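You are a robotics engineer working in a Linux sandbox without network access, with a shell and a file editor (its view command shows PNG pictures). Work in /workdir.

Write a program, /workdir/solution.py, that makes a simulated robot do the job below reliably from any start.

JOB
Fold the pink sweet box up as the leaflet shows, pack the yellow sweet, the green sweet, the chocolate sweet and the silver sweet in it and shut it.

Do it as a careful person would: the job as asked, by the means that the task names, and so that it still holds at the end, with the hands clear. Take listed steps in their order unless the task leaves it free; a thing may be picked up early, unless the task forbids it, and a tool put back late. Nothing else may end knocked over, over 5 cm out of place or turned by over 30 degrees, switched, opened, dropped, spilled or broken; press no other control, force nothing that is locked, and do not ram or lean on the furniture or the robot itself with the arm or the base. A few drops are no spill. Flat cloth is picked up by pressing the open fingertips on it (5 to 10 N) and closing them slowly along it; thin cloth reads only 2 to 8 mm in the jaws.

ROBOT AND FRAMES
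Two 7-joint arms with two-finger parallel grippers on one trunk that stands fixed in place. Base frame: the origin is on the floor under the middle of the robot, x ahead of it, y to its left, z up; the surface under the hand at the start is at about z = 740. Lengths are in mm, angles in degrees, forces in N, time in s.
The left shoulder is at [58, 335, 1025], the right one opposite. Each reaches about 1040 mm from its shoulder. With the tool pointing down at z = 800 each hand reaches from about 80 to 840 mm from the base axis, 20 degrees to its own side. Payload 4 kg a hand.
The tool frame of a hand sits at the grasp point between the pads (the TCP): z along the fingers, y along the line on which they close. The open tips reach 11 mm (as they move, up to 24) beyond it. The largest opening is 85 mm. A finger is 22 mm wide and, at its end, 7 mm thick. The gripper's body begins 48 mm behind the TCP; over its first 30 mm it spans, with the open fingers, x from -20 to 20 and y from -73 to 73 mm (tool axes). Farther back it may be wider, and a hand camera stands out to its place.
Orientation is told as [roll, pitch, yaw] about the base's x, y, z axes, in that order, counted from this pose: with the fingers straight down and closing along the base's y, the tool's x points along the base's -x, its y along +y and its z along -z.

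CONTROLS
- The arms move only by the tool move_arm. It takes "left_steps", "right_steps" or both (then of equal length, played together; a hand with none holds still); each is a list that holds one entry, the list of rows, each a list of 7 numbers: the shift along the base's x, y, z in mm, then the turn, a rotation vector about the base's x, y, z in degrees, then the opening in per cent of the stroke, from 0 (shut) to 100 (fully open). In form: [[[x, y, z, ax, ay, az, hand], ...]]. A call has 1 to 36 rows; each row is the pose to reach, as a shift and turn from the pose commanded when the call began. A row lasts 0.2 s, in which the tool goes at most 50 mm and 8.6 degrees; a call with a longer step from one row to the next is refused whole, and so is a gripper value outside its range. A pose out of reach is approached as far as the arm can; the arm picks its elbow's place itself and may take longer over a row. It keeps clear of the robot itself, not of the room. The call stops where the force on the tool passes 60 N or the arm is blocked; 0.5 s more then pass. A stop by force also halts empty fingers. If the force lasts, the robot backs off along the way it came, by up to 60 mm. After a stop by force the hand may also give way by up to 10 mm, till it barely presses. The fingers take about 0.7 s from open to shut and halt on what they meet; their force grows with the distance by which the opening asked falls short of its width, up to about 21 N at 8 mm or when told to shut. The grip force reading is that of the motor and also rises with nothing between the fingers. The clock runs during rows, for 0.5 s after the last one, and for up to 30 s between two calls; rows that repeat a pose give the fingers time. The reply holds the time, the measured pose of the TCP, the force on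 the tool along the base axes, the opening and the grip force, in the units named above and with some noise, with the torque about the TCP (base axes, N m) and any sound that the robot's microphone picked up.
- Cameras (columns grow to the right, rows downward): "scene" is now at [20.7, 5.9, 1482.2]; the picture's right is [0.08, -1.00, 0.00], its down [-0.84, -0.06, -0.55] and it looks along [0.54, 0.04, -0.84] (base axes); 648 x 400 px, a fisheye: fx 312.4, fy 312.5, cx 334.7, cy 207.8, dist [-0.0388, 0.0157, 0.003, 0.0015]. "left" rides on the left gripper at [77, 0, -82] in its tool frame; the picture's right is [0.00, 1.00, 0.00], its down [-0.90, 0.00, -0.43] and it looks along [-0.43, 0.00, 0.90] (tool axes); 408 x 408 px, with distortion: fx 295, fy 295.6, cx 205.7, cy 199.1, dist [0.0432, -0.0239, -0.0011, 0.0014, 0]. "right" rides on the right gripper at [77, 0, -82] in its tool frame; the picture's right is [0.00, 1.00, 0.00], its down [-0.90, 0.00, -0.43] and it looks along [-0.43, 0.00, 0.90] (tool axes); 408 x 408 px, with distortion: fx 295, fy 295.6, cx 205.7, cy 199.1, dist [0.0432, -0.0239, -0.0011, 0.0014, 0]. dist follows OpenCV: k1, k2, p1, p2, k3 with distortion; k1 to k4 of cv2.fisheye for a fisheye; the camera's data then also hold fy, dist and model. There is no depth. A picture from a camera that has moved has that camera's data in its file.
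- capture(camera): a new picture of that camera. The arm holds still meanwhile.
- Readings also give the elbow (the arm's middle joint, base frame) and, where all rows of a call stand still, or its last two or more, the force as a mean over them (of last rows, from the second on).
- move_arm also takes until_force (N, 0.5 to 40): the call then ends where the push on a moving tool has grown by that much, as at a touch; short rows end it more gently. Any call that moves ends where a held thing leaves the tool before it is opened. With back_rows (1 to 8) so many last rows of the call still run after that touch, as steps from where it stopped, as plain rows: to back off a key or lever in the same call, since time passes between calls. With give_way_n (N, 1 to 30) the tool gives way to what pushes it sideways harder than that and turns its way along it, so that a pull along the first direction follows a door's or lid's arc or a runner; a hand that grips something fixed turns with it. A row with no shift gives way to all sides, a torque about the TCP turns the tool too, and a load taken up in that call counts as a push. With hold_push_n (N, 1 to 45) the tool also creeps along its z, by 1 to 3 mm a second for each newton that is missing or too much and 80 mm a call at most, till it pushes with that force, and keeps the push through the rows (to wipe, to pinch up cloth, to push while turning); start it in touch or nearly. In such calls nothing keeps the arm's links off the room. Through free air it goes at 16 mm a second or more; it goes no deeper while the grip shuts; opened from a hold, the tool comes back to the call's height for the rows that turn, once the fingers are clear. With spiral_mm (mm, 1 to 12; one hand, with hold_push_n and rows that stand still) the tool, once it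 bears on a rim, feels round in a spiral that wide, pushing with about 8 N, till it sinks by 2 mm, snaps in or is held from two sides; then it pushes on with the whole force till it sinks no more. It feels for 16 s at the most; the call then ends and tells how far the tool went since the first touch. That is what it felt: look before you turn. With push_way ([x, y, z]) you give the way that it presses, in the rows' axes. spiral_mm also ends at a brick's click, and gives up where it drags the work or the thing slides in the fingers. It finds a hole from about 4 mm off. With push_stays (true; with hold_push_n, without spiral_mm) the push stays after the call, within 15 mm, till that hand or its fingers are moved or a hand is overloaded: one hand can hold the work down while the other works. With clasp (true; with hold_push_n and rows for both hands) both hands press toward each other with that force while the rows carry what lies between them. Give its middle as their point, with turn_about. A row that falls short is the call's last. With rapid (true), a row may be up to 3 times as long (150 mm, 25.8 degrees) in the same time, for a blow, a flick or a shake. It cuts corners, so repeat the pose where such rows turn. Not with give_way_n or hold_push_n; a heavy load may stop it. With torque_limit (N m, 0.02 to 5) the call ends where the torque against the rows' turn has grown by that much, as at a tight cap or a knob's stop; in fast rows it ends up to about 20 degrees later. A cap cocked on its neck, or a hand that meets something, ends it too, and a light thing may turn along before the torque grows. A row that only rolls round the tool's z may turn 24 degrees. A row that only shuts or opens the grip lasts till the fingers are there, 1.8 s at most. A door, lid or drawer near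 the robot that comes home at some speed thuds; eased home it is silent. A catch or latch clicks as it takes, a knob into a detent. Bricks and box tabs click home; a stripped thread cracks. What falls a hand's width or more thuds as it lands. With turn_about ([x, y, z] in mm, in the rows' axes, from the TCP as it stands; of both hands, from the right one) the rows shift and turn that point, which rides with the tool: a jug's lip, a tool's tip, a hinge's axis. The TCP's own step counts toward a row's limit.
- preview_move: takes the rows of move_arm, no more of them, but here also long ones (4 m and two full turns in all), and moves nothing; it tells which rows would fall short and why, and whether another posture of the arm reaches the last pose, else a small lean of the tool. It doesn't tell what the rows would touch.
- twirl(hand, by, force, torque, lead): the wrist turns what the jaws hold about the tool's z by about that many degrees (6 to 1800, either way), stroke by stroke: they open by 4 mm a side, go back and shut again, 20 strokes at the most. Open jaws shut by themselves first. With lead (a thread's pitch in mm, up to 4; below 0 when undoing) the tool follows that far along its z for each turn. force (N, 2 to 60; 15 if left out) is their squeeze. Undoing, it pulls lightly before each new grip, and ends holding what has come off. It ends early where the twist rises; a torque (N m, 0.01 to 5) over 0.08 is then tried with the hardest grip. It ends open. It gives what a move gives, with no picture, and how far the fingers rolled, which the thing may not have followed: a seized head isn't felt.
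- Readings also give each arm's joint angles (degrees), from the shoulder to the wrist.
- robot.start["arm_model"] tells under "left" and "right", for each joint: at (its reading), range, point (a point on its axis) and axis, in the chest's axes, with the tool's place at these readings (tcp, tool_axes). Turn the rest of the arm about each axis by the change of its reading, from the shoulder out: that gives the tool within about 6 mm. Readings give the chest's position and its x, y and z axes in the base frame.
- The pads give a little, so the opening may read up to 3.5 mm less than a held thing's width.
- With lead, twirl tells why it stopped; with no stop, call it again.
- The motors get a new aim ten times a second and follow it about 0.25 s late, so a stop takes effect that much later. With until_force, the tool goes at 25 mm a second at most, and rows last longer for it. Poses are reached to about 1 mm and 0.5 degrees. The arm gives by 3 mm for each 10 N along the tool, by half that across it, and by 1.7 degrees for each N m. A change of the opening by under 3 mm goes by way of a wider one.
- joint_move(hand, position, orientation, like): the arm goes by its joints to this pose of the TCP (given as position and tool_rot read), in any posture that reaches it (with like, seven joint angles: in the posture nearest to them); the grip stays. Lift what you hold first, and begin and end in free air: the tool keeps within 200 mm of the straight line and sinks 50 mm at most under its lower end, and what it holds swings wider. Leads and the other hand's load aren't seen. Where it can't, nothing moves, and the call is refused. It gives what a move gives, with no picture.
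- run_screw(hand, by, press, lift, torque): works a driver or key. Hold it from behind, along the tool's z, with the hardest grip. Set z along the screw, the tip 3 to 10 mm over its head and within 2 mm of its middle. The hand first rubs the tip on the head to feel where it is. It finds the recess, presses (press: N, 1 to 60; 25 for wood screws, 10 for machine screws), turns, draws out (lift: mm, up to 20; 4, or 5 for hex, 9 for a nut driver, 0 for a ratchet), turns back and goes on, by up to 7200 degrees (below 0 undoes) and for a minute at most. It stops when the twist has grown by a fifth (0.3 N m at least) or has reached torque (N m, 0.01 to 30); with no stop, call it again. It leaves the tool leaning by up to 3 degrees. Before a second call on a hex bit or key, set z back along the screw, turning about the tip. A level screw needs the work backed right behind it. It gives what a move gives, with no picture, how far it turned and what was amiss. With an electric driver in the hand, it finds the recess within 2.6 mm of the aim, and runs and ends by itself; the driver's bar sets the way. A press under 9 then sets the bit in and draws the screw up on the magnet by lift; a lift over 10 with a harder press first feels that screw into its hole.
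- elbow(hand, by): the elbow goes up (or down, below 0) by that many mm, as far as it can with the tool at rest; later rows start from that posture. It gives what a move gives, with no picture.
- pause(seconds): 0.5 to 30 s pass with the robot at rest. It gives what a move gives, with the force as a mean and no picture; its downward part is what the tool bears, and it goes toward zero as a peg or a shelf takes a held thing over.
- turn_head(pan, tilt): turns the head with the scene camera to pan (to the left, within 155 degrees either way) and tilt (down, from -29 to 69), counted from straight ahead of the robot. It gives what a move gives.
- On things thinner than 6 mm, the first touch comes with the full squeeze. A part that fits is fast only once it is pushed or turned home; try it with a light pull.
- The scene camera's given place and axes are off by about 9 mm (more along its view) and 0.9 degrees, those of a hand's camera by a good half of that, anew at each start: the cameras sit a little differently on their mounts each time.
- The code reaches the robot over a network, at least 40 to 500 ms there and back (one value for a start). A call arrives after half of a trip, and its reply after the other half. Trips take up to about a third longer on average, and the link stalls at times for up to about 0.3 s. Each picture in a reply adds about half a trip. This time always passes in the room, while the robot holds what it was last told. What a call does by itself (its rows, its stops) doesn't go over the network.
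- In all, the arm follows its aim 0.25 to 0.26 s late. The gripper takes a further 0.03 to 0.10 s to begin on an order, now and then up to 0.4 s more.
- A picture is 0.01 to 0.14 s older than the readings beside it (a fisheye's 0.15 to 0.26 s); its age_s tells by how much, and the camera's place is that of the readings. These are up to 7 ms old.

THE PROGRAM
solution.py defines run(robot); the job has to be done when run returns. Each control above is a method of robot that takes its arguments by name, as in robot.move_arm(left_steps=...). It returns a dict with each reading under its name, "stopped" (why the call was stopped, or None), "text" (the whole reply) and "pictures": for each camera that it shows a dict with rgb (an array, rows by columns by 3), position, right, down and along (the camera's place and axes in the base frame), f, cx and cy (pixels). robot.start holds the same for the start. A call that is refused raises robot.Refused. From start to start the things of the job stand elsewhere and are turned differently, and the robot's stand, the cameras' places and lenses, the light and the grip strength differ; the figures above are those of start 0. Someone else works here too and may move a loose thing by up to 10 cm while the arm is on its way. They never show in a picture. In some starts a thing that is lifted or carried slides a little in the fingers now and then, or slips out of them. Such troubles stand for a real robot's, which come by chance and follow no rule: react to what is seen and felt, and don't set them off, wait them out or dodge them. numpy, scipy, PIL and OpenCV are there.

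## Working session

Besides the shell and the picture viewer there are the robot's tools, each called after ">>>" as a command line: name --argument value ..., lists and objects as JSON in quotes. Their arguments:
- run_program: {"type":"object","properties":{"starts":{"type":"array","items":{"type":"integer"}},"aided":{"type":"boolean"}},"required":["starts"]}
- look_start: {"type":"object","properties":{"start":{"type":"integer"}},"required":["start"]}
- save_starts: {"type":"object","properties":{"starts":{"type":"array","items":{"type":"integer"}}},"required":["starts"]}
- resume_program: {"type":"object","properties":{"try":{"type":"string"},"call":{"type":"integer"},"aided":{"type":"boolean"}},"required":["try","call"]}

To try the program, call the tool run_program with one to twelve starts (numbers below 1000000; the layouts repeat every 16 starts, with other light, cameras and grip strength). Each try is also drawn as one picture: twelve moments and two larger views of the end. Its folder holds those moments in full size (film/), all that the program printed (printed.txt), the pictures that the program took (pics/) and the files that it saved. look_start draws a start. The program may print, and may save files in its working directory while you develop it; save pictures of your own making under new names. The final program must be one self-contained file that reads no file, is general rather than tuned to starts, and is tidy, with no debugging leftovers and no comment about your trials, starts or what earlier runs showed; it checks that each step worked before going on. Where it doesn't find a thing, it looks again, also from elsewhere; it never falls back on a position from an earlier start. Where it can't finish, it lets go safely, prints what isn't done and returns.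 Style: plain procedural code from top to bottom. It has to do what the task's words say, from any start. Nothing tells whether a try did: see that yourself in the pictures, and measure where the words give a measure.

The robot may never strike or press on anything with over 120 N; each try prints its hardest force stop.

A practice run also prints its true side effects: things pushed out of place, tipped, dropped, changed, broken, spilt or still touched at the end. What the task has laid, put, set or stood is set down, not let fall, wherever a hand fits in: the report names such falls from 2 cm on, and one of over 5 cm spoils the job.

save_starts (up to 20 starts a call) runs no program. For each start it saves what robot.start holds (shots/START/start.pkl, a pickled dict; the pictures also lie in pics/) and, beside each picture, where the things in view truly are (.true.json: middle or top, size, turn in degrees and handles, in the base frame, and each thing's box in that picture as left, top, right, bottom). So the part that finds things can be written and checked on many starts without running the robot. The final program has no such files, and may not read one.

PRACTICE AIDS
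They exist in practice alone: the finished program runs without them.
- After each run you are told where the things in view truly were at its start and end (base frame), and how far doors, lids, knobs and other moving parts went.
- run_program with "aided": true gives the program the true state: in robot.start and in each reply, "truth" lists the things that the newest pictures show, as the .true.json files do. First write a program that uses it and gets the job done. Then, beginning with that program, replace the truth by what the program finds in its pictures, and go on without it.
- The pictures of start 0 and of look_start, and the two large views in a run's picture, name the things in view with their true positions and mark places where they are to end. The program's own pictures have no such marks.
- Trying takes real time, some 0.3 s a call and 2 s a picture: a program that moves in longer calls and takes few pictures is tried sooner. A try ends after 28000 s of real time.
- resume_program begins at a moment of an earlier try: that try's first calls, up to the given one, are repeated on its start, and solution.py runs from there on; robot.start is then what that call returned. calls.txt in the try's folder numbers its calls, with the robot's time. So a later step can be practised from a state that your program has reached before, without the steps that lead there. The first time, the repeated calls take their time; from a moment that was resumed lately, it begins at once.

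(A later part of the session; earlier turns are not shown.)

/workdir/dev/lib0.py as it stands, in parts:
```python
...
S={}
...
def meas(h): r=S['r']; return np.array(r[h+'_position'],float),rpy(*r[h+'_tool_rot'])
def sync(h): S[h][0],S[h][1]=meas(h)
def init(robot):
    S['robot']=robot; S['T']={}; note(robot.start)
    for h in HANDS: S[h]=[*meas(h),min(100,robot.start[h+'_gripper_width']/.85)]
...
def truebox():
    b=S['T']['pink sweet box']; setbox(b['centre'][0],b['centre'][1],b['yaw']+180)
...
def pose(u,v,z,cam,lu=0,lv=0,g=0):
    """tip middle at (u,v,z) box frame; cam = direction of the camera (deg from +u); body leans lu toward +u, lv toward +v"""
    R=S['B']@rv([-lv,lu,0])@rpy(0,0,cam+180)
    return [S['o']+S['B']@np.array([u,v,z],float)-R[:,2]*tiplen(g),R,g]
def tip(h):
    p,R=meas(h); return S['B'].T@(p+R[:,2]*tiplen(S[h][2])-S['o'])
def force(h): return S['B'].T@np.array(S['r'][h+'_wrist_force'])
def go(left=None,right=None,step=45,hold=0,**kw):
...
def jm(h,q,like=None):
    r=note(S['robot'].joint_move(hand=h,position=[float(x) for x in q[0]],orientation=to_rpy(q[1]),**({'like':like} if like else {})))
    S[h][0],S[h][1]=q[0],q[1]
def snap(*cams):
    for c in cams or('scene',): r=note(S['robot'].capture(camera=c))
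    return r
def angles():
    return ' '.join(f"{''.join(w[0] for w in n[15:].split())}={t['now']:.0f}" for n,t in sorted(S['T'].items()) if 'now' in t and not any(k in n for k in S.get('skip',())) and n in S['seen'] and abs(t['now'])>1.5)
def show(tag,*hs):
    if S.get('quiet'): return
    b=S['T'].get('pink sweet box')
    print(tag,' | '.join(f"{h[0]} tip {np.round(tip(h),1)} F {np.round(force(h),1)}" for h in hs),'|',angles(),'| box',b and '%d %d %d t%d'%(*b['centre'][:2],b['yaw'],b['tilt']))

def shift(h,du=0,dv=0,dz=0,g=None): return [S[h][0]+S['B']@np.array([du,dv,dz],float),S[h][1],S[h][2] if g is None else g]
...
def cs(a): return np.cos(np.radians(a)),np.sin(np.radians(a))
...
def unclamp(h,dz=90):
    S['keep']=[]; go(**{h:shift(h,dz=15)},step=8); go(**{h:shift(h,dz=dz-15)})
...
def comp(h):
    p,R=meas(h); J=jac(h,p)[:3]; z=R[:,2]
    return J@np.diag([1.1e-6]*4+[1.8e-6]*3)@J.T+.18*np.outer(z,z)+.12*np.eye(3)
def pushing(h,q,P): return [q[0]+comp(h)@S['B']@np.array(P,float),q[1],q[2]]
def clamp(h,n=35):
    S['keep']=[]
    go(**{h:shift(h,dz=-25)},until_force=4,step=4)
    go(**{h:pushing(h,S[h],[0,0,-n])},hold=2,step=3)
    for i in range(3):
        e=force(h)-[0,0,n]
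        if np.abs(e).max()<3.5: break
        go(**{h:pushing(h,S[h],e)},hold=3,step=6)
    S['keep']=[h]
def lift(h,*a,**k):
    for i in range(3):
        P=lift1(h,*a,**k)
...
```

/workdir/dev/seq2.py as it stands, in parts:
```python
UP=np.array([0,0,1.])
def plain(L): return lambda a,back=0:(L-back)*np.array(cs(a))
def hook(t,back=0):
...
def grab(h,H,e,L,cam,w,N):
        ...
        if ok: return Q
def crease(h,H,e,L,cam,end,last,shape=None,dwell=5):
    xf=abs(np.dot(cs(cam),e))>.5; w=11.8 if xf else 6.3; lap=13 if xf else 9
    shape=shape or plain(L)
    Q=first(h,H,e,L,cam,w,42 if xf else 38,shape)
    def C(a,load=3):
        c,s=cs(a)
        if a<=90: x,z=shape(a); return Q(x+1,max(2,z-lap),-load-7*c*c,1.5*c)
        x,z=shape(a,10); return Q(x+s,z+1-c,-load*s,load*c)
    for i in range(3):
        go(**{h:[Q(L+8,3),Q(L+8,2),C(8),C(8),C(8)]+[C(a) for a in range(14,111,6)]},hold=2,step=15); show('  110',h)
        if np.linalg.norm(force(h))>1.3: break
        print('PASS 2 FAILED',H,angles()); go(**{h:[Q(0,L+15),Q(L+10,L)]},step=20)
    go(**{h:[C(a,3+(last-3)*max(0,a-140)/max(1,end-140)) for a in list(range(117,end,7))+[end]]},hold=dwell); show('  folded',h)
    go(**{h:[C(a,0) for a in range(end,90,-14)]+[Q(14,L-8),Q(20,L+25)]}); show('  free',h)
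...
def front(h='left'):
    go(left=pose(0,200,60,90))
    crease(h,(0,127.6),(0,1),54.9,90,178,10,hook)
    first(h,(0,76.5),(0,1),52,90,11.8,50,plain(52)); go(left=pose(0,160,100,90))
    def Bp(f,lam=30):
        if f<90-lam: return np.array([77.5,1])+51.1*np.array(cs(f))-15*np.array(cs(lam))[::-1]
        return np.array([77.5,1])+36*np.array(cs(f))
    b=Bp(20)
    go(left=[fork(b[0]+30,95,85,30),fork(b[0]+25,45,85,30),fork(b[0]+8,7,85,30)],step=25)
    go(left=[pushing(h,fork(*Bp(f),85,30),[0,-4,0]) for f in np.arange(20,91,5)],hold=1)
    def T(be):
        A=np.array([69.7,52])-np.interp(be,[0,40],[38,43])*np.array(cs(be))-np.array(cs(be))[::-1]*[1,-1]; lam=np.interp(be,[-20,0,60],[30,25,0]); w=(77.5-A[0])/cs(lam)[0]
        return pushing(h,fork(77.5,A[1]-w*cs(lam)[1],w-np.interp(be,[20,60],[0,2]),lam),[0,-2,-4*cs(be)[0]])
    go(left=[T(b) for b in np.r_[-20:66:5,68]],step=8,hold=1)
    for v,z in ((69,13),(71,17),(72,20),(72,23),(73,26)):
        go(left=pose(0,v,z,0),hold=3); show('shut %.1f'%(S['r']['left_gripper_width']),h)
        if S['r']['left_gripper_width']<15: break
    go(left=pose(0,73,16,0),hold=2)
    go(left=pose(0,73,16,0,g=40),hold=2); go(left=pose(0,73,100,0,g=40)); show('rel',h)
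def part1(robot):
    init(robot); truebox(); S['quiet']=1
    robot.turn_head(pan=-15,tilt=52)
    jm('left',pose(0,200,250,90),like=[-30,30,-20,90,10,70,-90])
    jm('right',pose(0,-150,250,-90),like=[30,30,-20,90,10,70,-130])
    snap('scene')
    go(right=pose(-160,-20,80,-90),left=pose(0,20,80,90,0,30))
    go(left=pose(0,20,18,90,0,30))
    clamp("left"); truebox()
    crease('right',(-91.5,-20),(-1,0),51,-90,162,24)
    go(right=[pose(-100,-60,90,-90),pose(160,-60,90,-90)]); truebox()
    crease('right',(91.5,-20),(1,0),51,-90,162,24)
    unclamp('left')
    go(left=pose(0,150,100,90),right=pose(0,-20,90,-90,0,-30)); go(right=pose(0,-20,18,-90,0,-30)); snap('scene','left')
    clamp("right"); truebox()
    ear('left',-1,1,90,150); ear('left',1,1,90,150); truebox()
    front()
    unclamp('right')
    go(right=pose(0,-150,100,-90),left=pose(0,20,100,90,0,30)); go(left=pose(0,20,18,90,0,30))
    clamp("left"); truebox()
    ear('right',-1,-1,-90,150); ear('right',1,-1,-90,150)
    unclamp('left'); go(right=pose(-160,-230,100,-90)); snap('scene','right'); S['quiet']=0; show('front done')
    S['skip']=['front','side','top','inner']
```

```bash
cd /workdir; python3 - <<'E'
s=open('dev/seq2.py').read()
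s=s.replace("""((69,13),(71,17),(72,20),(72,23),(73,26)):
        go(left=pose(0,v,z,0),hold=3); show('shut %.1f'%(S['r']['left_gripper_width']),h)
        if S['r']['left_gripper_width']<15: break
    go(left=pose(0,73,16,0),hold=2)""","""((69,13),(71,17),(72,20),(72,23),(73,25),(73,26),(74,27)):
        go(left=pose(0,v,z,0),hold=3); print('shut %.1f'%(S['r']['left_gripper_width']),np.round(tip(h),1),np.round(force(h),1),angles())
        if S['r']['left_gripper_width']<11: break
    go(left=pose(0,73,15,0),hold=2)""")
s=s.replace("def crease(h,H,e,L,cam,end,last,shape=None,dwell=5):","def crease(h,H,e,L,cam,end,last,shape=None,dwell=5,N=9):").replace("42 if xf else 38,shape)","42 if xf else 38,shape,N)")
s=s.replace("left=pose(0,20,100,90,0,30)); go(left=pose(0,20,18,90,0,30))","left=pose(0,0,100,90,0,20)); go(left=pose(0,0,18,90,0,20))")
open('dev/seq2.py','w').write(s)
E
cat > dev/e1.py <<'E'
def run(robot):
    part1(robot)
    go(left=[pose(0,-160,110,90,0,25),pose(0,-160,16,90,0,25)]); clamp('left'); truebox(); show('hold','left')
    crease('right',(-87.5,-230),(-1,0),42.5,-90,168,12,N=13)
    go(right=[pose(-100,-270,90,-90),pose(160,-270,90,-90)]); truebox()
    crease('right',(87.5,-230),(1,0),42.5,-90,168,12,N=13)
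    go(right=[pose(100,-330,90,-90),pose(0,-340,50,-90)]); truebox()
    crease('right',(0,-271.4),(0,-1),42.2,-90,175,14,N=12)
    unclamp('left'); go(left=pose(0,20,120,90,0,30),right=pose(0,-340,150,-90)); snap('scene','right'); show('end')
E
cat dev/lib0.py dev/seq2.py dev/e1.py > solution.py
```

```text
(no output)
```

>>> run_program --starts '[13]' --aided true

```text
start 13: the program crashed; ended at 278 s after 112 calls; force stops 0; side effects: sweet box lid is still touched; picture: runs/037_start13/film.png
truly, at the start (base frame, mm): pink sweet box middle [472.0, -126.0, 741.0], turned -178.0 degrees; yellow sweet middle [540.0, 282.0, 753.0], turned -133.0 degrees; pink sweet box inside top [472.0, -127.0, 743.0], turned -178.0 degrees; green sweet middle [490.0, 228.0, 753.0], turned -133.0 degrees; chocolate sweet middle [594.0, 232.0, 753.0], turned -133.0 degrees; silver sweet middle [544.0, 178.0, 752.0], turned -133.0 degrees; pink sweet box left side middle [589.0, -121.0, 741.0], turned to 0.0 degrees (shut 90.0, open 0.0); pink sweet box left front ear middle [585.0, -19.0, 741.0], turned to -0.0 degrees (shut 90.0, open 0.0); pink sweet box front wall middle [468.0, -24.0, 741.0], turned to -0.0 degrees (shut 90.0, open 0.0); sweets tray middle [542.0, 230.0, 746.0], turned -133.0 degrees; pink sweet box left back ear middle [593.0, -223.0, 741.0], turned to 0.0 degrees (shut 90.0, open 0.0); pink sweet box back wall middle [476.0, -228.0, 741.0], turned to -0.0 degrees (shut 90.0, open 0.0); pink sweet box wall top middle [467.0, 5.0, 741.0], turned to -0.0 degrees (shut 90.0, open 0.0); pink sweet box inner wall middle [466.0, 34.0, 741.0], turned to -0.0 degrees (shut 90.0, open 0.0); sweet box leaflet middle [797.0, -125.0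, 873.0], turned -102.0 degrees; pink sweet box right side middle [355.0, -130.0, 741.0], turned to 0.0 degrees (shut 90.0, open 0.0)
truly, at the end (base frame, mm): pink sweet box middle [465.0, -118.0, 741.0], turned -174.0 degrees; yellow sweet middle [540.0, 282.0, 753.0], turned -133.0 degrees; pink sweet box inside top [465.0, -119.0, 743.0], turned -174.0 degrees; green sweet middle [490.0, 228.0, 753.0], turned -133.0 degrees; chocolate sweet middle [594.0, 232.0, 753.0], turned -133.0 degrees; silver sweet middle [544.0, 178.0, 752.0], turned -133.0 degrees; pink sweet box right lid wing middle [379.0, -329.0, 741.0], turned to 0.0 degrees (shut 90.0, open 0.0); pink sweet box lid middle [484.0, -316.0, 741.0], turned to 0.0 degrees (shut 90.0, open 0.0); pink sweet box back wall middle [475.0, -219.0, 741.0], turned to -0.0 degrees (shut 90.0, open 0.0); pink sweet box right back ear middle [409.0, -202.0, 767.0], turned to 79.6 degrees (shut 90.0, open 0.0); pink sweet box left lid wing middle [590.0, -309.0, 742.0], turned to 0.3 degrees (shut 90.0, open 0.0); pink sweet box lid flap middle [493.0, -408.0, 742.0], turned to 0.0 degrees (shut 90.0, open 0.0); pink sweet box right side middle [374.0, -126.0, 767.0], turned to 89.6 degrees (shut 90.0, open 0.0); pink sweet box left side middle [556.0, -109.0, 767.0], turned to 89.6 degrees (shut 90.0, open 0.0); pink sweet box inner wall middle [458.0, -48.0, 768.0], turned to 93.9 degrees (shut 90.0, open 0.0); pink sweet box wall top middle [458.0, -44.0, 793.0], turned to 85.2 degrees (shut 90.0, open 0.0)
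truly, parts that move: pink sweet box left side turns from 90 (shut) to 0 (open) degrees: 0 at the start, 0 to 161.3 on the way, 89.6 at the end; pink sweet box left front ear turns from 90 (shut) to 0 (open) degrees: -0 at the start, -78.8 to 147.7 on the way, 89.6 at the end; pink sweet box front wall turns from 90 (shut) to 0 (open) degrees: -0 at the start, -0.1 to 90 on the way, 89.5 at the end; pink sweet box left back ear turns from 90 (shut) to 0 (open) degrees: 0 at the start, -78.7 to 149.7 on the way, 78.6 at the end; pink sweet box back wall turns from 90 (shut) to 0 (open) degrees: -0 at the start, -0.1 to 0.9 on the way, -0 at the end; pink sweet box wall top turns from 90 (shut) to 0 (open) degrees: -0 at the start, -0 to 154.7 on the way, 85.2 at the end; pink sweet box inner wall turns from 90 (shut) to 0 (open) degrees: -0 at the start, -1.6 to 108.9 on the way, 93.9 at the end; pink sweet box right side turns from 90 (shut) to 0 (open) degrees: 0 at the start, 0 to 160.9 on the way, 89.6 at the end
  base 2.2 [-91.5 -20. ]
  base -2.9 [ 91.5 -20. ]
LIFT FAILED (0, 127.6) iw=-2 lbe=-38 lfe=78 ls=83 rbe=-38 rfe=79 rs=82 wt=7
shut 22.4 [ 0.5 66.7 16. ] [-0.4 -3.7  1.7] fw=89 iw=64 lbe=-38 lfe=90 ls=90 rbe=-38 rfe=90 rs=90 wt=96
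shut 22.1 [ 0.2 67.  16. ] [ 2.4 -7.2  0.5] fw=89 iw=65 lbe=-38 lfe=90 ls=90 rbe=-38 rfe=90 rs=90 wt=95
shut 22.1 [-0.6 67.9 16.8] [ 1.9 -8.5 -3.5] fw=89 iw=66 lbe=-38 lfe=90 ls=90 rbe=-38 rfe=90 rs=90 wt=94
shut 19.5 [-1.3 69.8 18.8] [ 2.4 -6.3 -5.1] fw=89 iw=77 lbe=-38 lfe=90 ls=90 rbe=-38 rfe=90 rs=90 wt=87
shut 9.5 [-1.6 75.1 21.3] [-2.2 -0.6 -6.4] fw=90 iw=109 lbe=-38 lfe=90 ls=90 rbe=-38 rfe=90 rs=90 wt=71
   ! ['heard: click, click']
front done  | fw=90 iw=94 lbe=79 lfe=90 ls=90 rbe=80 rfe=90 rs=90 wt=85 | box 462 -120 -177 t0
hold l tip [   2.9 -164.4    7.3] F [ 1.  -0.1 34.1] | lbe=79 rbe=80 | box 462 -120 -177 t0
   ! ['stopped in row 4 (left hand): the arm was blocked; the commanded pose is now the measured one']
  edge at 5.2 of 42.5 z 4.8 N 0.7 Fz -0.2
  base 0.4 [ -87.5 -230. ]
  lift r tip [ -80.7 -230.3   26.3] F [ 0.3 -1.3 -0.2] | lbe=79 rbe=80 | box 465 -118 -174 t0
LIFT FAILED (-87.5, -230) lbe=79 rbe=80
  edge at 3.4 of 42.5 z 4.6 N 0.3 Fz -0.9
  base 1.2 [ -87.5 -230. ]
  lift r tip [ -80.3 -230.4   26. ] F [-0.2  0.4  0.3] | lbe=79 rbe=80 | box 465 -118 -174 t0
LIFT FAILED (-87.5, -230) lbe=79 rbe=80
  edge at 3.0 of 42.5 z 5.1 N -0.1 Fz 0.0
  base 0.5 [ -87.5 -230. ]
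  lift r tip [ -78.7 -230.5   25.5] F [-0.  -0.7  0.6] | lbe=79 rbe=80 | box 465 -118 -174 t0
LIFT FAILED (-87.5, -230) lbe=79 rbe=80
Traceback (most recent call last):
  File "solution.py", line 231, in run
    crease('right',(-87.5,-230),(-1,0),42.5,-90,168,12,N=13)
    ~~~~~~^^^^^^^^^^^^^^^^^^^^^^^^^^^^^^^^^^^^^^^^^^^^^^^^^^
  File "solution.py", line 179, in crease
    go(**{h:[Q(L+8,3),Q(L+8,2),C(8),C(8),C(8)]+[C(a) for a in range(14,111,6)]},hold=2,step=15); show('  110',h)
             ~^^^^^^^
TypeError: 'NoneType' object is not callable
```

```bash
cd /workdir; tail -12 runs/037_start13/calls.txt | cut -c1-300; ls runs/037_start13/film; grep -n "" runs/037_start13/calls.txt | sed -n 95,103p | cut -c1-400
```

```text
101 255.6 s move_arm
102 257.1 s move_arm
103 260.6 s move_arm
104 261.8 s move_arm
105 262.9 s move_arm
106 266.7 s move_arm
107 268.3 s move_arm
108 269.9 s move_arm
109 271.4 s move_arm
110 273.0 s move_arm
111 276.4 s move_arm
112 277.8 s move_arm
00_0s.png
01_18s.png
02_42s.png
03_64s.png
04_83s.png
05_99s.png
06_130s.png
07_152s.png
08_183s.png
09_219s.png
10_245s.png
11_278s.png
95:95 244.6 s move_arm
96:96 246.0 s move_arm
97:97 247.1 s move_arm
98:98 250.9 s move_arm
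99:99 252.5 s move_arm
100:100 254.0 s move_arm
101:101 255.6 s move_arm
102:102 257.1 s move_arm
103:103 260.6 s move_arm
```

View /workdir/runs/037_start13/film.png

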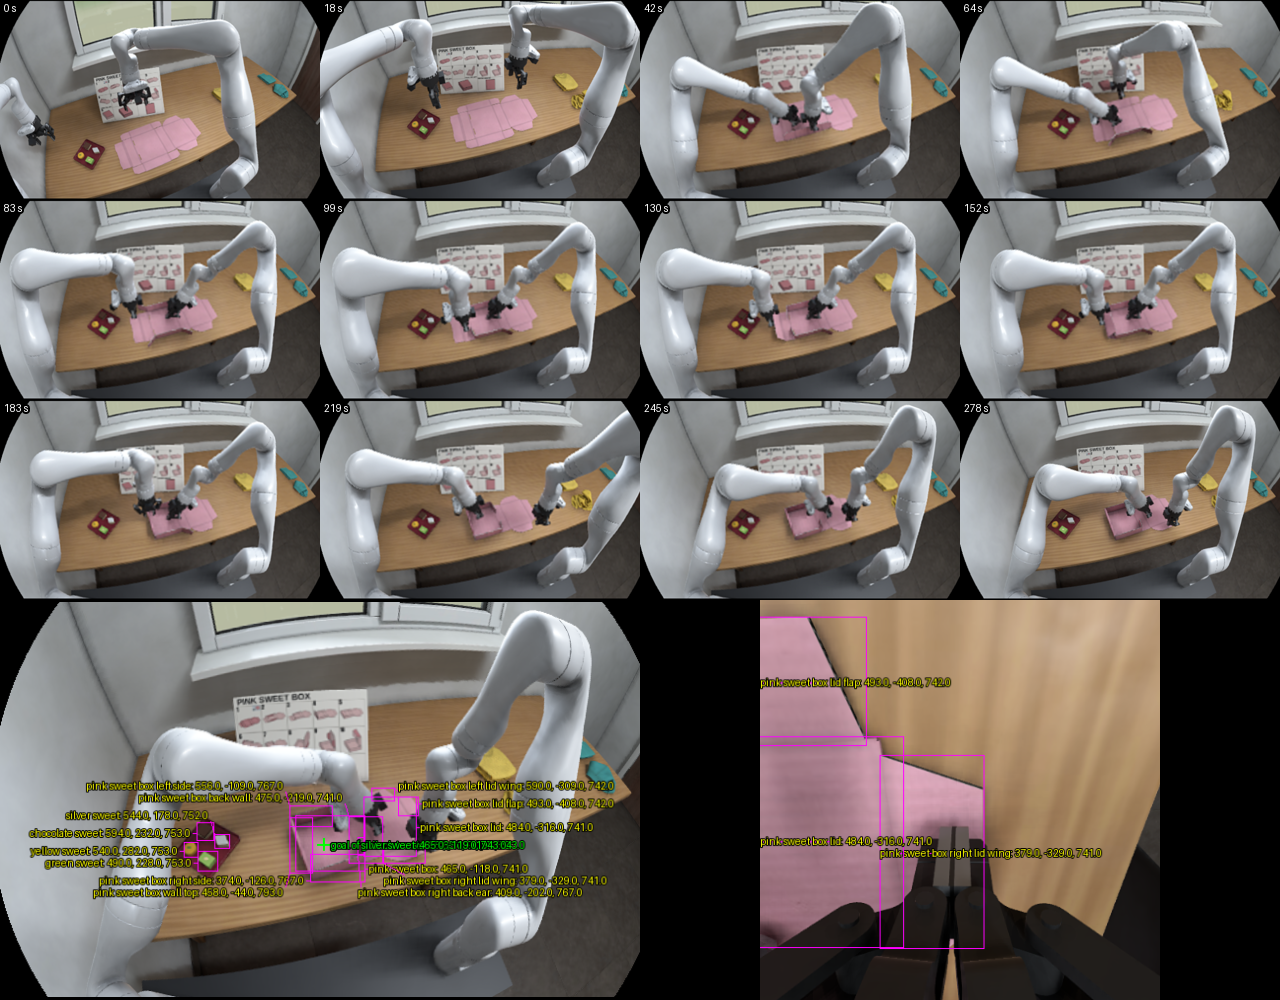

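```bash
cd /workdir
cat > dev/e1.py <<'E'
def run(robot):
    init(robot); truebox()
    robot.turn_head(pan=-15,tilt=52)
    jm('left',pose(0,200,250,90),like=[-30,30,-20,90,10,70,-90])
    jm('right',pose(0,-150,250,-90),like=[30,30,-20,90,10,70,-130])
    snap('scene')
    go(right=pose(-160,-260,80,-90))
    for v,lean in ((20,30),(-160,25)):
      for n in (25,32,40):
        go(left=[pose(0,v,60,90,0,lean),pose(0,v,16,90,0,lean)]); j0=np.array(S['r']['left_joint angles']); clamp('left',n)
        print(v,n,'dev',np.round(S['left'][0]-meas('left')[0],1),np.round(force('left'),1))
        for k in range(2): r=go(right=[pose(-160,-260,40,-90),pose(-160,-260,80,-90)],step=4)
        print('   ',r['stopped'],np.round(force('left'),1),np.round(S['r']['left_joint angles']-j0,1)); unclamp('left',50)
    v=-160;lean=25
    go(left=[pose(0,v,60,90,0,lean),pose(0,v,16,90,0,lean)]); clamp('left',25); S['keep']=[]
    r=go(left=S['left'],hold=4,hold_push_n=38,push_stays=True,push_way=[0,0,-1]); print(np.round(force('left'),1),tip('left'))
    for k in range(3):
        r=go(right=[pose(-160,-260,40,-90),pose(-160,-260,80,-90)],step=4); print(r['stopped'],np.round(force('left'),1),tip('left'))
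E
cat dev/lib0.py dev/seq2.py dev/e1.py > solution.py
```

```text
(no output)
```

>>> run_program --starts '[13]' --aided true

```text
start 13: the program ran to its end; ended at 166 s after 58 calls; force stops 0; side effects: sweet box lid is still touched; picture: runs/038_start13/film.png
truly, at the start (base frame, mm): pink sweet box middle [472.0, -126.0, 741.0], turned -178.0 degrees; yellow sweet middle [540.0, 282.0, 753.0], turned -133.0 degrees; pink sweet box inside top [472.0, -127.0, 743.0], turned -178.0 degrees; green sweet middle [490.0, 228.0, 753.0], turned -133.0 degrees; chocolate sweet middle [594.0, 232.0, 753.0], turned -133.0 degrees; silver sweet middle [544.0, 178.0, 752.0], turned -133.0 degrees; pink sweet box left side middle [589.0, -121.0, 741.0], turned to 0.0 degrees (shut 90.0, open 0.0); pink sweet box left front ear middle [585.0, -19.0, 741.0], turned to -0.0 degrees (shut 90.0, open 0.0); pink sweet box front wall middle [468.0, -24.0, 741.0], turned to -0.0 degrees (shut 90.0, open 0.0); sweets tray middle [542.0, 230.0, 746.0], turned -133.0 degrees; pink sweet box left back ear middle [593.0, -223.0, 741.0], turned to 0.0 degrees (shut 90.0, open 0.0); pink sweet box back wall middle [476.0, -228.0, 741.0], turned to -0.0 degrees (shut 90.0, open 0.0); pink sweet box wall top middle [467.0, 5.0, 741.0], turned to -0.0 degrees (shut 90.0, open 0.0); pink sweet box inner wall middle [466.0, 34.0, 741.0], turned to -0.0 degrees (shut 90.0, open 0.0); sweet box leaflet middle [797.0, -125.0, 873.0], turned -102.0 degrees; pink sweet box right side middle [355.0, -130.0, 741.0], turned to 0.0 degrees (shut 90.0, open 0.0)
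truly, at the end (base frame, mm): pink sweet box middle [456.0, -105.0, 742.0], turned -178.0 degrees; yellow sweet middle [540.0, 282.0, 753.0], turned -133.0 degrees; pink sweet box inside top [456.0, -107.0, 743.0], turned -178.0 degrees; green sweet middle [490.0, 228.0, 753.0], turned -133.0 degrees; chocolate sweet middle [594.0, 232.0, 753.0], turned -133.0 degrees; silver sweet middle [544.0, 178.0, 752.0], turned -133.0 degrees; pink sweet box lid middle [464.0, -304.0, 741.0], turned to 0.1 degrees (shut 90.0, open 0.0); pink sweet box back wall middle [460.0, -207.0, 741.0], turned to -0.1 degrees (shut 90.0, open 0.0); pink sweet box left lid wing middle [570.0, -303.0, 742.0], turned to 0.6 degrees (shut 90.0, open 0.0); pink sweet box lid flap middle [467.0, -396.0, 742.0], turned to 0.4 degrees (shut 90.0, open 0.0); pink sweet box right lid wing middle [357.0, -311.0, 742.0], turned to 0.4 degrees (shut 90.0, open 0.0); pink sweet box right back ear middle [343.0, -211.0, 742.0], turned to 0.0 degrees (shut 90.0, open 0.0); pink sweet box left side middle [573.0, -100.0, 742.0], turned to 0.1 degrees (shut 90.0, open 0.0); pink sweet box right side middle [339.0, -110.0, 742.0], turned to 0.1 degrees (shut 90.0, open 0.0); pink sweet box front wall middle [451.0, -3.0, 742.0], turned to 0.0 degrees (shut 90.0, open 0.0); pink sweet box left front ear middle [568.0, 2.0, 742.0], turned to 0.0 degrees (shut 90.0, open 0.0)
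truly, parts that move: pink sweet box left side turns from 90 (shut) to 0 (open) degrees: 0 at the start, 0 to 0.1 on the way, 0.1 at the end; pink sweet box left front ear turns from 90 (shut) to 0 (open) degrees: -0 at the start, -0 to -0 on the way, 0 at the end; pink sweet box front wall turns from 90 (shut) to 0 (open) degrees: -0 at the start, -0 to -0 on the way, 0 at the end; pink sweet box left back ear turns from 90 (shut) to 0 (open) degrees: 0 at the start, 0 to 0 on the way, 0 at the end; pink sweet box back wall turns from 90 (shut) to 0 (open) degrees: -0 at the start, -0.1 to 0.1 on the way, -0.1 at the end; pink sweet box wall top turns from 90 (shut) to 0 (open) degrees: -0 at the start, -0 to -0 on the way, -0 at the end; pink sweet box inner wall turns from 90 (shut) to 0 (open) degrees: -0 at the start, -0 to -0 on the way, -0 at the end; pink sweet box right side turns from 90 (shut) to 0 (open) degrees: 0 at the start, 0 to 0.1 on the way, 0.1 at the end
20 25 dev [ -4.4   3.9 -16.5] [ 0.9  1.2 26.4]
    None [ 1.4  1.3 26.4] [-0.2  0.5  0.2  2.5 -0.3 -4.4  1.2]
20 32 dev [ -6.4   4.9 -21.3] [ 0.8  0.8 31.1]
    None [ 0.5  1.7 32. ] [-0.1  1.1  0.2  2.  -0.3 -4.5  1.5]
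20 40 dev [ -8.    6.1 -26.5] [-0.7  0.6 39.3]
    None [ 0.1  1.3 38.8] [-0.9  0.9 -0.5  2.2 -0.2 -4.5  1.9]
-160 25 dev [ -5.7   6.6 -24.8] [-0.9  2.7 24.3]
    None [-0.8  1.3 24. ] [-0.6  0.  -0.2  2.6 -0.6 -4.2  1.4]
-160 32 dev [ -7.8   9.7 -30.3] [-0.4 -0.2 30.2]
    None [ 0.8 -0.7 29.9] [-1.3  0.2 -1.8  3.4  1.2 -5.7  0.5]
   ! ['stopped in row 17 (left hand): the arm was blocked; the commanded pose is now the measured one']
   ! ['stopped in row 10 (left hand): the arm was blocked; the commanded pose is now the measured one']
   ! ['stopped in row 11 (left hand): the arm was blocked; the commanded pose is now the measured one']
-160 40 dev [ -8.9  10.4 -35.9] [-2.3  4.  41.3]
    None [-2.   3.9 40.3] [ -3.8  -2.4  -3.6  17.6  -4.3 -24.7   9.3]
[-3.5  7.7 37.5] [   1.87127476 -160.85913212    7.0834542 ]
None [-4.2  8.4 38.1] [   1.86778481 -160.9590712     7.0834542 ]
None [-3.5  7.8 37.4] [   1.86778481 -160.9590712     7.0834542 ]
None [-4.6  6.9 37.9] [   1.96423394 -161.06250024    7.0834542 ]
```

```bash
cd /workdir
python3 - <<'E'
s=open('dev/seq2.py').read()
s=s.replace("def plain(L)","""def clamp(h,n=35):
    b0=np.array(S['T']['pink sweet box']['centre'][:2])
    go(**{h:shift(h,dz=-25)},until_force=3,step=4)
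    w=comp(h)@-UP; w/=np.linalg.norm(w)
    go(**{h:S[h]},hold=7,hold_push_n=n*-w[2],push_stays=True,push_way=[float(x) for x in w])
    print('clamp',np.round(force(h),1),np.round(S['T']['pink sweet box']['centre'][:2]-b0,1),np.round(S[h][0]-meas(h)[0],1))
def unclamp(h,dz=90):
    b0=np.array(S['T']['pink sweet box']['centre'][:2])
    r=go(**{h:S[h]},hold=2); print('  zero rows',np.round(force(h),1)); sync(h)
    go(**{h:shift(h,dz=15)},step=8); go(**{h:shift(h,dz=dz-15)}); print('  unclamp',np.round(S['T']['pink sweet box']['centre'][:2]-b0,1),np.round(S[h][0]-meas(h)[0],1))
def plain(L)""",1)
s=s.replace("print('shut %.1f'%(S['r']['left_gripper_width']),np.round(tip(h),1),np.round(force(h),1),angles())","")
open('dev/seq2.py','w').write(s)
E
cat > dev/e1.py <<'E'
def run(robot):
    part1(robot)
    go(left=[pose(0,-160,110,90,0,25),pose(0,-160,16,90,0,25)]); clamp('left'); truebox(); show('hold','left')
    crease('right',(-87.5,-230),(-1,0),42.5,-90,168,12,N=13)
    go(right=[pose(-100,-270,90,-90),pose(160,-270,90,-90)]); truebox()
    crease('right',(87.5,-230),(1,0),42.5,-90,168,12,N=13)
    go(right=[pose(100,-330,90,-90),pose(0,-340,50,-90)]); truebox()
    crease('right',(0,-271.4),(0,-1),42.2,-90,175,14,N=12)
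    unclamp('left'); go(left=pose(0,20,120,90,0,30),right=pose(0,-340,150,-90)); snap('scene','right'); show('end')
E
cat dev/lib0.py dev/seq2.py dev/e1.py > solution.py
```

```text
(no output)
```

>>> run_program --starts '[13]' --aided true

```text
start 13: the program ran to its end; ended at 350 s after 145 calls; force stops 1, the hardest at 72 N; side effects: none; picture: runs/039_start13/film.png
truly, at the start (base frame, mm): pink sweet box middle [472.0, -126.0, 741.0], turned -178.0 degrees; yellow sweet middle [540.0, 282.0, 753.0], turned -133.0 degrees; pink sweet box inside top [472.0, -127.0, 743.0], turned -178.0 degrees; green sweet middle [490.0, 228.0, 753.0], turned -133.0 degrees; chocolate sweet middle [594.0, 232.0, 753.0], turned -133.0 degrees; silver sweet middle [544.0, 178.0, 752.0], turned -133.0 degrees; pink sweet box left side middle [589.0, -121.0, 741.0], turned to 0.0 degrees (shut 90.0, open 0.0); pink sweet box left front ear middle [585.0, -19.0, 741.0], turned to -0.0 degrees (shut 90.0, open 0.0); pink sweet box front wall middle [468.0, -24.0, 741.0], turned to -0.0 degrees (shut 90.0, open 0.0); sweets tray middle [542.0, 230.0, 746.0], turned -133.0 degrees; pink sweet box left back ear middle [593.0, -223.0, 741.0], turned to 0.0 degrees (shut 90.0, open 0.0); pink sweet box back wall middle [476.0, -228.0, 741.0], turned to -0.0 degrees (shut 90.0, open 0.0); pink sweet box wall top middle [467.0, 5.0, 741.0], turned to -0.0 degrees (shut 90.0, open 0.0); pink sweet box inner wall middle [466.0, 34.0, 741.0], turned to -0.0 degrees (shut 90.0, open 0.0); sweet box leaflet middle [797.0, -125.0, 873.0], turned -102.0 degrees; pink sweet box right side middle [355.0, -130.0, 741.0], turned to 0.0 degrees (shut 90.0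, open 0.0)
truly, at the end (base frame, mm): pink sweet box middle [489.0, -144.0, 742.0], turned 174.0 degrees; yellow sweet middle [540.0, 282.0, 753.0], turned -133.0 degrees; pink sweet box inside top [488.0, -145.0, 743.0], turned 174.0 degrees; green sweet middle [490.0, 228.0, 753.0], turned -133.0 degrees; chocolate sweet middle [594.0, 232.0, 753.0], turned -133.0 degrees; silver sweet middle [544.0, 178.0, 752.0], turned -133.0 degrees; pink sweet box inner wall middle [502.0, -19.0, 774.0], turned to 10.2 degrees (shut 90.0, open 0.0); pink sweet box front wall middle [499.0, -42.0, 742.0], turned to 0.7 degrees (shut 90.0, open 0.0); pink sweet box right side middle [393.0, -134.0, 767.0], turned to 80.1 degrees (shut 90.0, open 0.0); pink sweet box left side middle [584.0, -154.0, 767.0], turned to 79.8 degrees (shut 90.0, open 0.0); pink sweet box wall top middle [502.0, -17.0, 746.0], turned to 85.4 degrees (shut 90.0, open 0.0); pink sweet box right front ear middle [403.0, -32.0, 766.0], turned to -2.1 degrees (shut 90.0, open 0.0); pink sweet box left front ear middle [603.0, -54.0, 765.0], turned to -17.9 degrees (shut 90.0, open 0.0); pink sweet box left back ear middle [548.0, -230.0, 772.0], turned to 77.6 degrees (shut 90.0, open 0.0); pink sweet box lid flap middle [461.0, -411.0, 763.0], turned to 95.0 degrees (shut 90.0, open 0.0); pink sweet box back wall middle [478.0, -245.0, 742.0], turned to -0.0 degrees (shut 90.0, open 0.0)
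truly, parts that move: pink sweet box left side turns from 90 (shut) to 0 (open) degrees: 0 at the start, 0 to 161.3 on the way, 79.8 at the end; pink sweet box left front ear turns from 90 (shut) to 0 (open) degrees: -0 at the start, -78.8 to 0.1 on the way, -17.9 at the end; pink sweet box front wall turns from 90 (shut) to 0 (open) degrees: -0 at the start, -3.8 to 2.3 on the way, 0.7 at the end; pink sweet box left back ear turns from 90 (shut) to 0 (open) degrees: 0 at the start, -78.8 to 148.3 on the way, 77.6 at the end; pink sweet box back wall turns from 90 (shut) to 0 (open) degrees: -0 at the start, -0.2 to 1.1 on the way, -0 at the end; pink sweet box wall top turns from 90 (shut) to 0 (open) degrees: -0 at the start, -0 to 154.6 on the way, 85.4 at the end; pink sweet box inner wall turns from 90 (shut) to 0 (open) degrees: -0 at the start, -0.5 to 25.3 on the way, 10.2 at the end; pink sweet box right side turns from 90 (shut) to 0 (open) degrees: 0 at the start, 0 to 160.9 on the way, 80.1 at the end
opped in row 10 (left hand): the force on the tool passed its limit at 72 N (the readings are from after the stop); the commanded pose is now the measured one']
  edge at 43.8 of 54.9 z -0.1 N 4.5 Fz 0.7
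  edge at 32.2 of 52.0 z 1.8 N 5.0 Fz -1.2
LIFT FAILED (0, 76.5) fw=2 iw=11 lbe=-38 lfe=-18 ls=85 rbe=-38 rfe=-2 rs=85 wt=106
  edge at 27.2 of 52.0 z 1.2 N 3.8 Fz 0.7
LIFT FAILED (0, 76.5) fw=2 iw=11 lbe=-38 lfe=-18 ls=85 rbe=-37 rfe=-2 rs=85 wt=108
  edge at 23.7 of 52.0 z 1.4 N 0.5 Fz -0.5
LIFT FAILED (0, 76.5) fw=2 iw=11 lbe=-38 lfe=-18 ls=85 rbe=-37 rfe=-2 rs=85 wt=107
  zero rows [ 0.1 -0.9  4.5]
  unclamp [0. 0.] [-0.8  1.5  1. ]
clamp [-0.6  1.8 34.7] [ 0. -1.] [ 0.6 -0.6  0.6]
  zero rows [-0.3  1.1 35.1]
  unclamp [-2.  3.] [ 6.6 -7.4 23.4]
front done  | iw=10 lbe=78 lfe=-18 ls=80 rfe=-2 rs=80 wt=86 | box 490 -145 174 t0
clamp [-1.3  2.9 34.9] [ 0. -1.] [ 0.3 -0.4  0.8]
hold l tip [  -4.8 -159.2    6.8] F [-1.3  2.9 34.9] | lbe=78 | box 491 -148 174 t0
  edge at 39.1 of 42.5 z 1.0 N 11.2 Fz 1.6
  base -0.8 [ -87.5 -230. ]
  lift r tip [-121.8 -230.7   27.5] F [-9.3 -2.1  1.7] | lbe=78 rlw=40 | box 491 -148 175 t0
  110 r tip [ -80.8 -230.3   33.6] F [-2.5 -1.   0.8] | lbe=78 rlw=111 | box 491 -148 175 t0
  folded r tip [ -57.9 -230.     7.2] F [1.1 1.  3.8] | lbe=78 rlw=170 | box 491 -148 175 t0
  free r tip [-111.3 -232.    69.3] F [-0.1 -0.4 -0.5] | lbe=78 rlw=92 | box 491 -148 175 t0
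  edge at 40.4 of 42.5 z -0.1 N 11.9 Fz 2.5
  base 0.5 [  87.5 -230. ]
  lift r tip [ 123.7 -232.4   24.7] F [11.3 -2.7  3.2] | lbe=78 llw=36 rlw=92 | box 491 -148 174 t0
  110 r tip [  80.6 -230.8   32.7] F [2.4 1.3 0.7] | lbe=78 llw=113 rlw=92 | box 491 -148 174 t0
  folded r tip [  57.1 -230.6    6.6] F [ 2.4 -1.4  5.2] | lbe=78 llw=172 rlw=92 | box 491 -148 174 t0
  free r tip [ 107.2 -230.1   71.8] F [-0.  -0.7 -0.5] | lbe=78 llw=94 rlw=92 | box 491 -148 174 t0
  edge at 41.3 of 42.2 z 0.0 N 12.3 Fz 1.2
  base -2.0 [   0.  -271.4]
  lift r tip [  -3.2 -312.4   30.2] F [ -2.  -11.    5.1] | lbe=78 llw=94 lf=45 rlw=92 | box 491 -148 174 t0
  110 r tip [  -1.4 -272.2   32.1] F [-0.  -3.8 -0.1] | lbe=78 llw=94 lf=109 rlw=92 | box 491 -148 174 t0
  folded r tip [  -2.9 -249.7    6.6] F [-1.8 -2.2 16.2] | lbe=78 llw=94 lf=172 rlw=92 | box 491 -148 174 t0
  free r tip [  -0.6 -300.    68.5] F [ 0.2  0.4 -1. ] | lbe=78 llw=94 lf=95 rlw=92 | box 491 -148 174 t0
  zero rows [-1.3  1.6 33.7]
  unclamp [-2.  4.] [ 8.7 -9.6 32.8]
end  | lbe=78 lf=95 | box 489 -144 174 t0
```

```bash
cd /workdir
python3 - <<'E'
s=open('dev/seq2.py').read()
s=s.replace("""    r=go(**{h:S[h]},hold=2); print('  zero rows',np.round(force(h),1)); sync(h)
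    go(**{h:shift(h,dz=15)},step=8); go(**{h:shift(h,dz=dz-15)}); print('  unclamp',np.round(S['T']['pink sweet box']['centre'][:2]-b0,1),np.round(S[h][0]-meas(h)[0],1))""",
"""    back=comp(h)@S['r'][h+'_wrist_force']
    go(**{h:[[S[h][0]+back,*S[h][1:]],[S[h][0]+back+12*UP,*S[h][1:]]]},step=8,hold=1); sync(h)
    go(**{h:shift(h,dz=dz-12)})
    if not S.get('quiet'): print('  unclamp',np.round(S['T']['pink sweet box']['centre'][:2]-b0,1),np.round(S[h][0]-meas(h)[0],1))""")
s=s.replace("    print('clamp',","    if not S.get('quiet'): print('clamp',")
s=s.replace("S['quiet']=0; show('front done')","S['quiet']=0; show('front done'); S['quiet']=1")
s+='''
def part2():
    go(left=[pose(0,-160,110,90,0,25),pose(0,-160,16,90,0,25)]); clamp('left'); truebox(); show('hold','left')
    crease('right',(-87.5,-230),(-1,0),42.5,-90,168,12,N=13)
    go(right=[pose(-100,-270,90,-90),pose(160,-270,90,-90)]); truebox()
    crease('right',(87.5,-230),(1,0),42.5,-90,168,12,N=13)
    go(right=[pose(100,-330,90,-90),pose(0,-340,50,-90)]); truebox()
    crease('right',(0,-271.4),(0,-1),42.2,-90,175,14,N=12)
    S['quiet']=0
    unclamp('left'); go(left=pose(0,20,120,90,0,30),right=pose(0,-340,150,-90)); snap('scene','right'); show('end')
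'''
open('dev/seq2.py','w').write(s)
E
cat > dev/e1.py <<'E'
def run(robot):
    part1(robot); part2()
    truebox(); go(left=[pose(0,73,120,90,0,35),pose(0,72,68,90,0,35)]); clamp('left',15); truebox(); show('hold','left')
    h='right'
    L=196
    Q=grab(h,(0,-76.5),(0,-1),L,-90,11.8,6)
    for top in (10,20,30,40):
        go(right=[Q(*plain(L)(a),-6*cs(a)[0],-6*cs(a)[1]+1) for a in np.arange(top-9,top+1,1.5)],hold=1); show('up',h)
    snap('scene','right','left')
E
cat dev/lib0.py dev/seq2.py dev/e1.py > solution.py
```

```text
(no output)
```

>>> run_program --starts '[13]' --aided true

```text
start 13: the program ran to its end; ended at 323 s after 126 calls; force stops 0; side effects: sweet box front is still touched; sweet box roll is still touched; sweet box lid is still touched; sweet box flap is still touched; picture: runs/040_start13/film.png
truly, at the start (base frame, mm): pink sweet box middle [472.0, -126.0, 741.0], turned -178.0 degrees; yellow sweet middle [540.0, 282.0, 753.0], turned -133.0 degrees; pink sweet box inside top [472.0, -127.0, 743.0], turned -178.0 degrees; green sweet middle [490.0, 228.0, 753.0], turned -133.0 degrees; chocolate sweet middle [594.0, 232.0, 753.0], turned -133.0 degrees; silver sweet middle [544.0, 178.0, 752.0], turned -133.0 degrees; pink sweet box left side middle [589.0, -121.0, 741.0], turned to 0.0 degrees (shut 90.0, open 0.0); pink sweet box left front ear middle [585.0, -19.0, 741.0], turned to -0.0 degrees (shut 90.0, open 0.0); pink sweet box front wall middle [468.0, -24.0, 741.0], turned to -0.0 degrees (shut 90.0, open 0.0); sweets tray middle [542.0, 230.0, 746.0], turned -133.0 degrees; pink sweet box left back ear middle [593.0, -223.0, 741.0], turned to 0.0 degrees (shut 90.0, open 0.0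); pink sweet box back wall middle [476.0, -228.0, 741.0], turned to -0.0 degrees (shut 90.0, open 0.0); pink sweet box wall top middle [467.0, 5.0, 741.0], turned to -0.0 degrees (shut 90.0, open 0.0); pink sweet box inner wall middle [466.0, 34.0, 741.0], turned to -0.0 degrees (shut 90.0, open 0.0); sweet box leaflet middle [797.0, -125.0, 873.0], turned -102.0 degrees; pink sweet box right side middle [355.0, -130.0, 741.0], turned to 0.0 degrees (shut 90.0, open 0.0)
truly, at the end (base frame, mm): pink sweet box middle [472.0, -124.0, 742.0], turned -177.0 degrees; yellow sweet middle [540.0, 282.0, 753.0], turned -133.0 degrees; pink sweet box inside top [472.0, -126.0, 743.0], turned -177.0 degrees; green sweet middle [490.0, 228.0, 753.0], turned -133.0 degrees; chocolate sweet middle [594.0, 232.0, 753.0], turned -133.0 degrees; silver sweet middle [544.0, 178.0, 752.0], turned -133.0 degrees; pink sweet box wall top middle [468.0, -51.0, 793.0], turned to 83.8 degrees (shut 90.0, open 0.0); pink sweet box lid flap middle [484.0, -329.0, 880.0], turned to 95.3 degrees (shut 90.0, open 0.0); pink sweet box front wall middle [468.0, -48.0, 767.0], turned to 90.5 degrees (shut 90.0, open 0.0); pink sweet box inner wall middle [468.0, -55.0, 768.0], turned to 95.3 degrees (shut 90.0, open 0.0); pink sweet box lid middle [482.0, -296.0, 815.0], turned to 21.5 degrees (shut 90.0, open 0.0); pink sweet box right lid wing middle [395.0, -289.0, 831.0], turned to 92.8 degrees (shut 90.0, open 0.0); pink sweet box left lid wing middle [566.0, -279.0, 831.0], turned to 94.6 degrees (shut 90.0, open 0.0); pink sweet box left side middle [563.0, -119.0, 767.0], turned to 89.6 degrees (shut 90.0, open 0.0); pink sweet box right side middle [380.0, -129.0, 767.0], turned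 to 89.1 degrees (shut 90.0, open 0.0); pink sweet box left back ear middle [539.0, -197.0, 768.0], turned to 83.3 degrees (shut 90.0, open 0.0)
truly, parts that move: pink sweet box left side turns from 90 (shut) to 0 (open) degrees: 0 at the start, 0 to 161.2 on the way, 89.6 at the end; pink sweet box left front ear turns from 90 (shut) to 0 (open) degrees: -0 at the start, -78.6 to 154.2 on the way, 90 at the end; pink sweet box front wall turns from 90 (shut) to 0 (open) degrees: -0 at the start, -0.1 to 90.5 on the way, 90.5 at the end; pink sweet box left back ear turns from 90 (shut) to 0 (open) degrees: 0 at the start, -78.6 to 153.4 on the way, 83.3 at the end; pink sweet box back wall turns from 90 (shut) to 0 (open) degrees: -0 at the start, -0.2 to 0.3 on the way, -0 at the end; pink sweet box wall top turns from 90 (shut) to 0 (open) degrees: -0 at the start, -0 to 154.6 on the way, 83.8 at the end; pink sweet box inner wall turns from 90 (shut) to 0 (open) degrees: -0 at the start, -0 to 107.8 on the way, 95.3 at the end; pink sweet box right side turns from 90 (shut) to 0 (open) degrees: 0 at the start, 0 to 160.9 on the way, 89.1 at the end
  base 2.1 [-91.5 -20. ]
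  base -3.8 [ 91.5 -20. ]
   ! ['heard: click, click']
front done  | fw=90 iw=96 lbe=83 lfe=90 ls=90 rbe=82 rfe=90 rs=90 wt=84 | box 472 -125 -177 t0
  edge at 39.2 of 42.5 z 0.1 N 12.6 Fz 1.8
  base -3.7 [ -87.5 -230. ]
  edge at 40.0 of 42.5 z -0.2 N 11.7 Fz 1.6
  base 2.2 [  87.5 -230. ]
  unclamp [0. 1.] [ 0.3 -3.9 -2.2]
end  | lbe=83 lf=95 rbe=82 | box 472 -124 -177 t0
clamp [ 0.2  2.1 14.1] [0. 0.] [ 0.2 -2.3  2.3]
hold l tip [ 0.6 73.5 55.1] F [ 0.2  2.1 14.1] | lbe=83 lf=95 rbe=82 | box 472 -124 -177 t0
  edge at 194.5 of 196.0 z 0.8 N 7.9 Fz -0.2
  base 1.4 [  0.  -76.5]
up r tip [  -3.4 -278.6   36.3] F [-0.9 -5.9  1. ] | llw=95 l=7 lf=95 rlw=93 | box 472 -124 -177 t0
up r tip [  -3.5 -268.4   69.7] F [ 0.3 -4.7  0.4] | llw=95 l=13 lf=95 rlw=93 | box 472 -124 -177 t0
up r tip [  -4.3 -252.8   99.7] F [ 0.2 -3.3 -0.1] | llw=95 l=16 lf=95 rlw=93 | box 472 -124 -177 t0
up r tip [  -4.2 -232.5  126.6] F [-0.6 -1.3  1.2] | llw=95 l=22 lf=95 rlw=93 | box 472 -124 -177 t0
```

```bash
cd /workdir
tail -5 runs/040_start13/calls.txt
cat >> dev/seq2.py <<'E'
def dirv(a): c,s=cs(a); return np.array([-c,s])
def chain(b,l,r): return np.array([-76.5,1])+51.1*dirv(b)+r*dirv(b+l)
def onlid(b,l,r,lean,gap=0,u=0):
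    n=dirv(b+l-90); c,s=cs(lean); p=chain(b,l,r)+n*(1+gap+11.8*abs(n@[c,s]))
    return pose(u,*p,-90,0,-lean)
def lidstate():
    t=S['T']['pink sweet box lid']; c=S['B'].T@(np.array(t['centre'])-S['o']); l=t['now']
    b=min(np.arange(0,100,.5),key=lambda b:np.linalg.norm(chain(b,l,72)-c[1:]))
    return b,l
E
cat > dev/e1.py <<'E'
def run(robot):
    init(robot); snap('scene'); truebox(); h='right'; S['skip']=['front','side','top','inner']
    def sh(t): snap('scene'); show(t+' b,l=%.0f %.0f'%lidstate(),h)
    sh('start')
    L=196
    def Q(a,r): x,z=r*np.array(cs(a)); return pose(0,-76.5-x-11.8,z-min(13,a-38),-90)
    go(right=[Q(a,np.interp(a,[40,80],[189,180])) for a in range(42,81,3)],hold=1); sh('arc80')
    go(right=[shift(h,dv=-45,dz=-20),shift(h,dv=-130,dz=-50)]); sh('rest')
    b,l=lidstate()
    go(right=[onlid(b,l,100,40,25),onlid(b,l,100,40,0)],step=15)
    for b1,l1 in ((60,30),(75,45),(80,65),(82,78),(83,85),(86,91),(90,93)):
        go(right=[onlid(b+(b1-b)*k,l+(l1-l)*k,100,np.interp(b+(b1-b)*k+l+(l1-l)*k,[90,160],[40,10])) for k in np.linspace(0,1,9)[1:]],hold=2); b,l=b1,l1; sh('cmd %d %d'%(b,l))
    snap('left','right')
    go(right=shift(h,dz=25),step=4); sh('up25')
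    go(right=shift(h,dz=100,dv=-80)); sh('up125'); unclamp('left'); sh('free'); snap('left','right')
E
cat dev/lib0.py dev/seq2.py dev/e1.py > solution.py
```

```text
122 319.2 s move_arm
123 321.7 s move_arm
124 321.9 s capture
125 322.3 s capture
126 322.6 s capture
```

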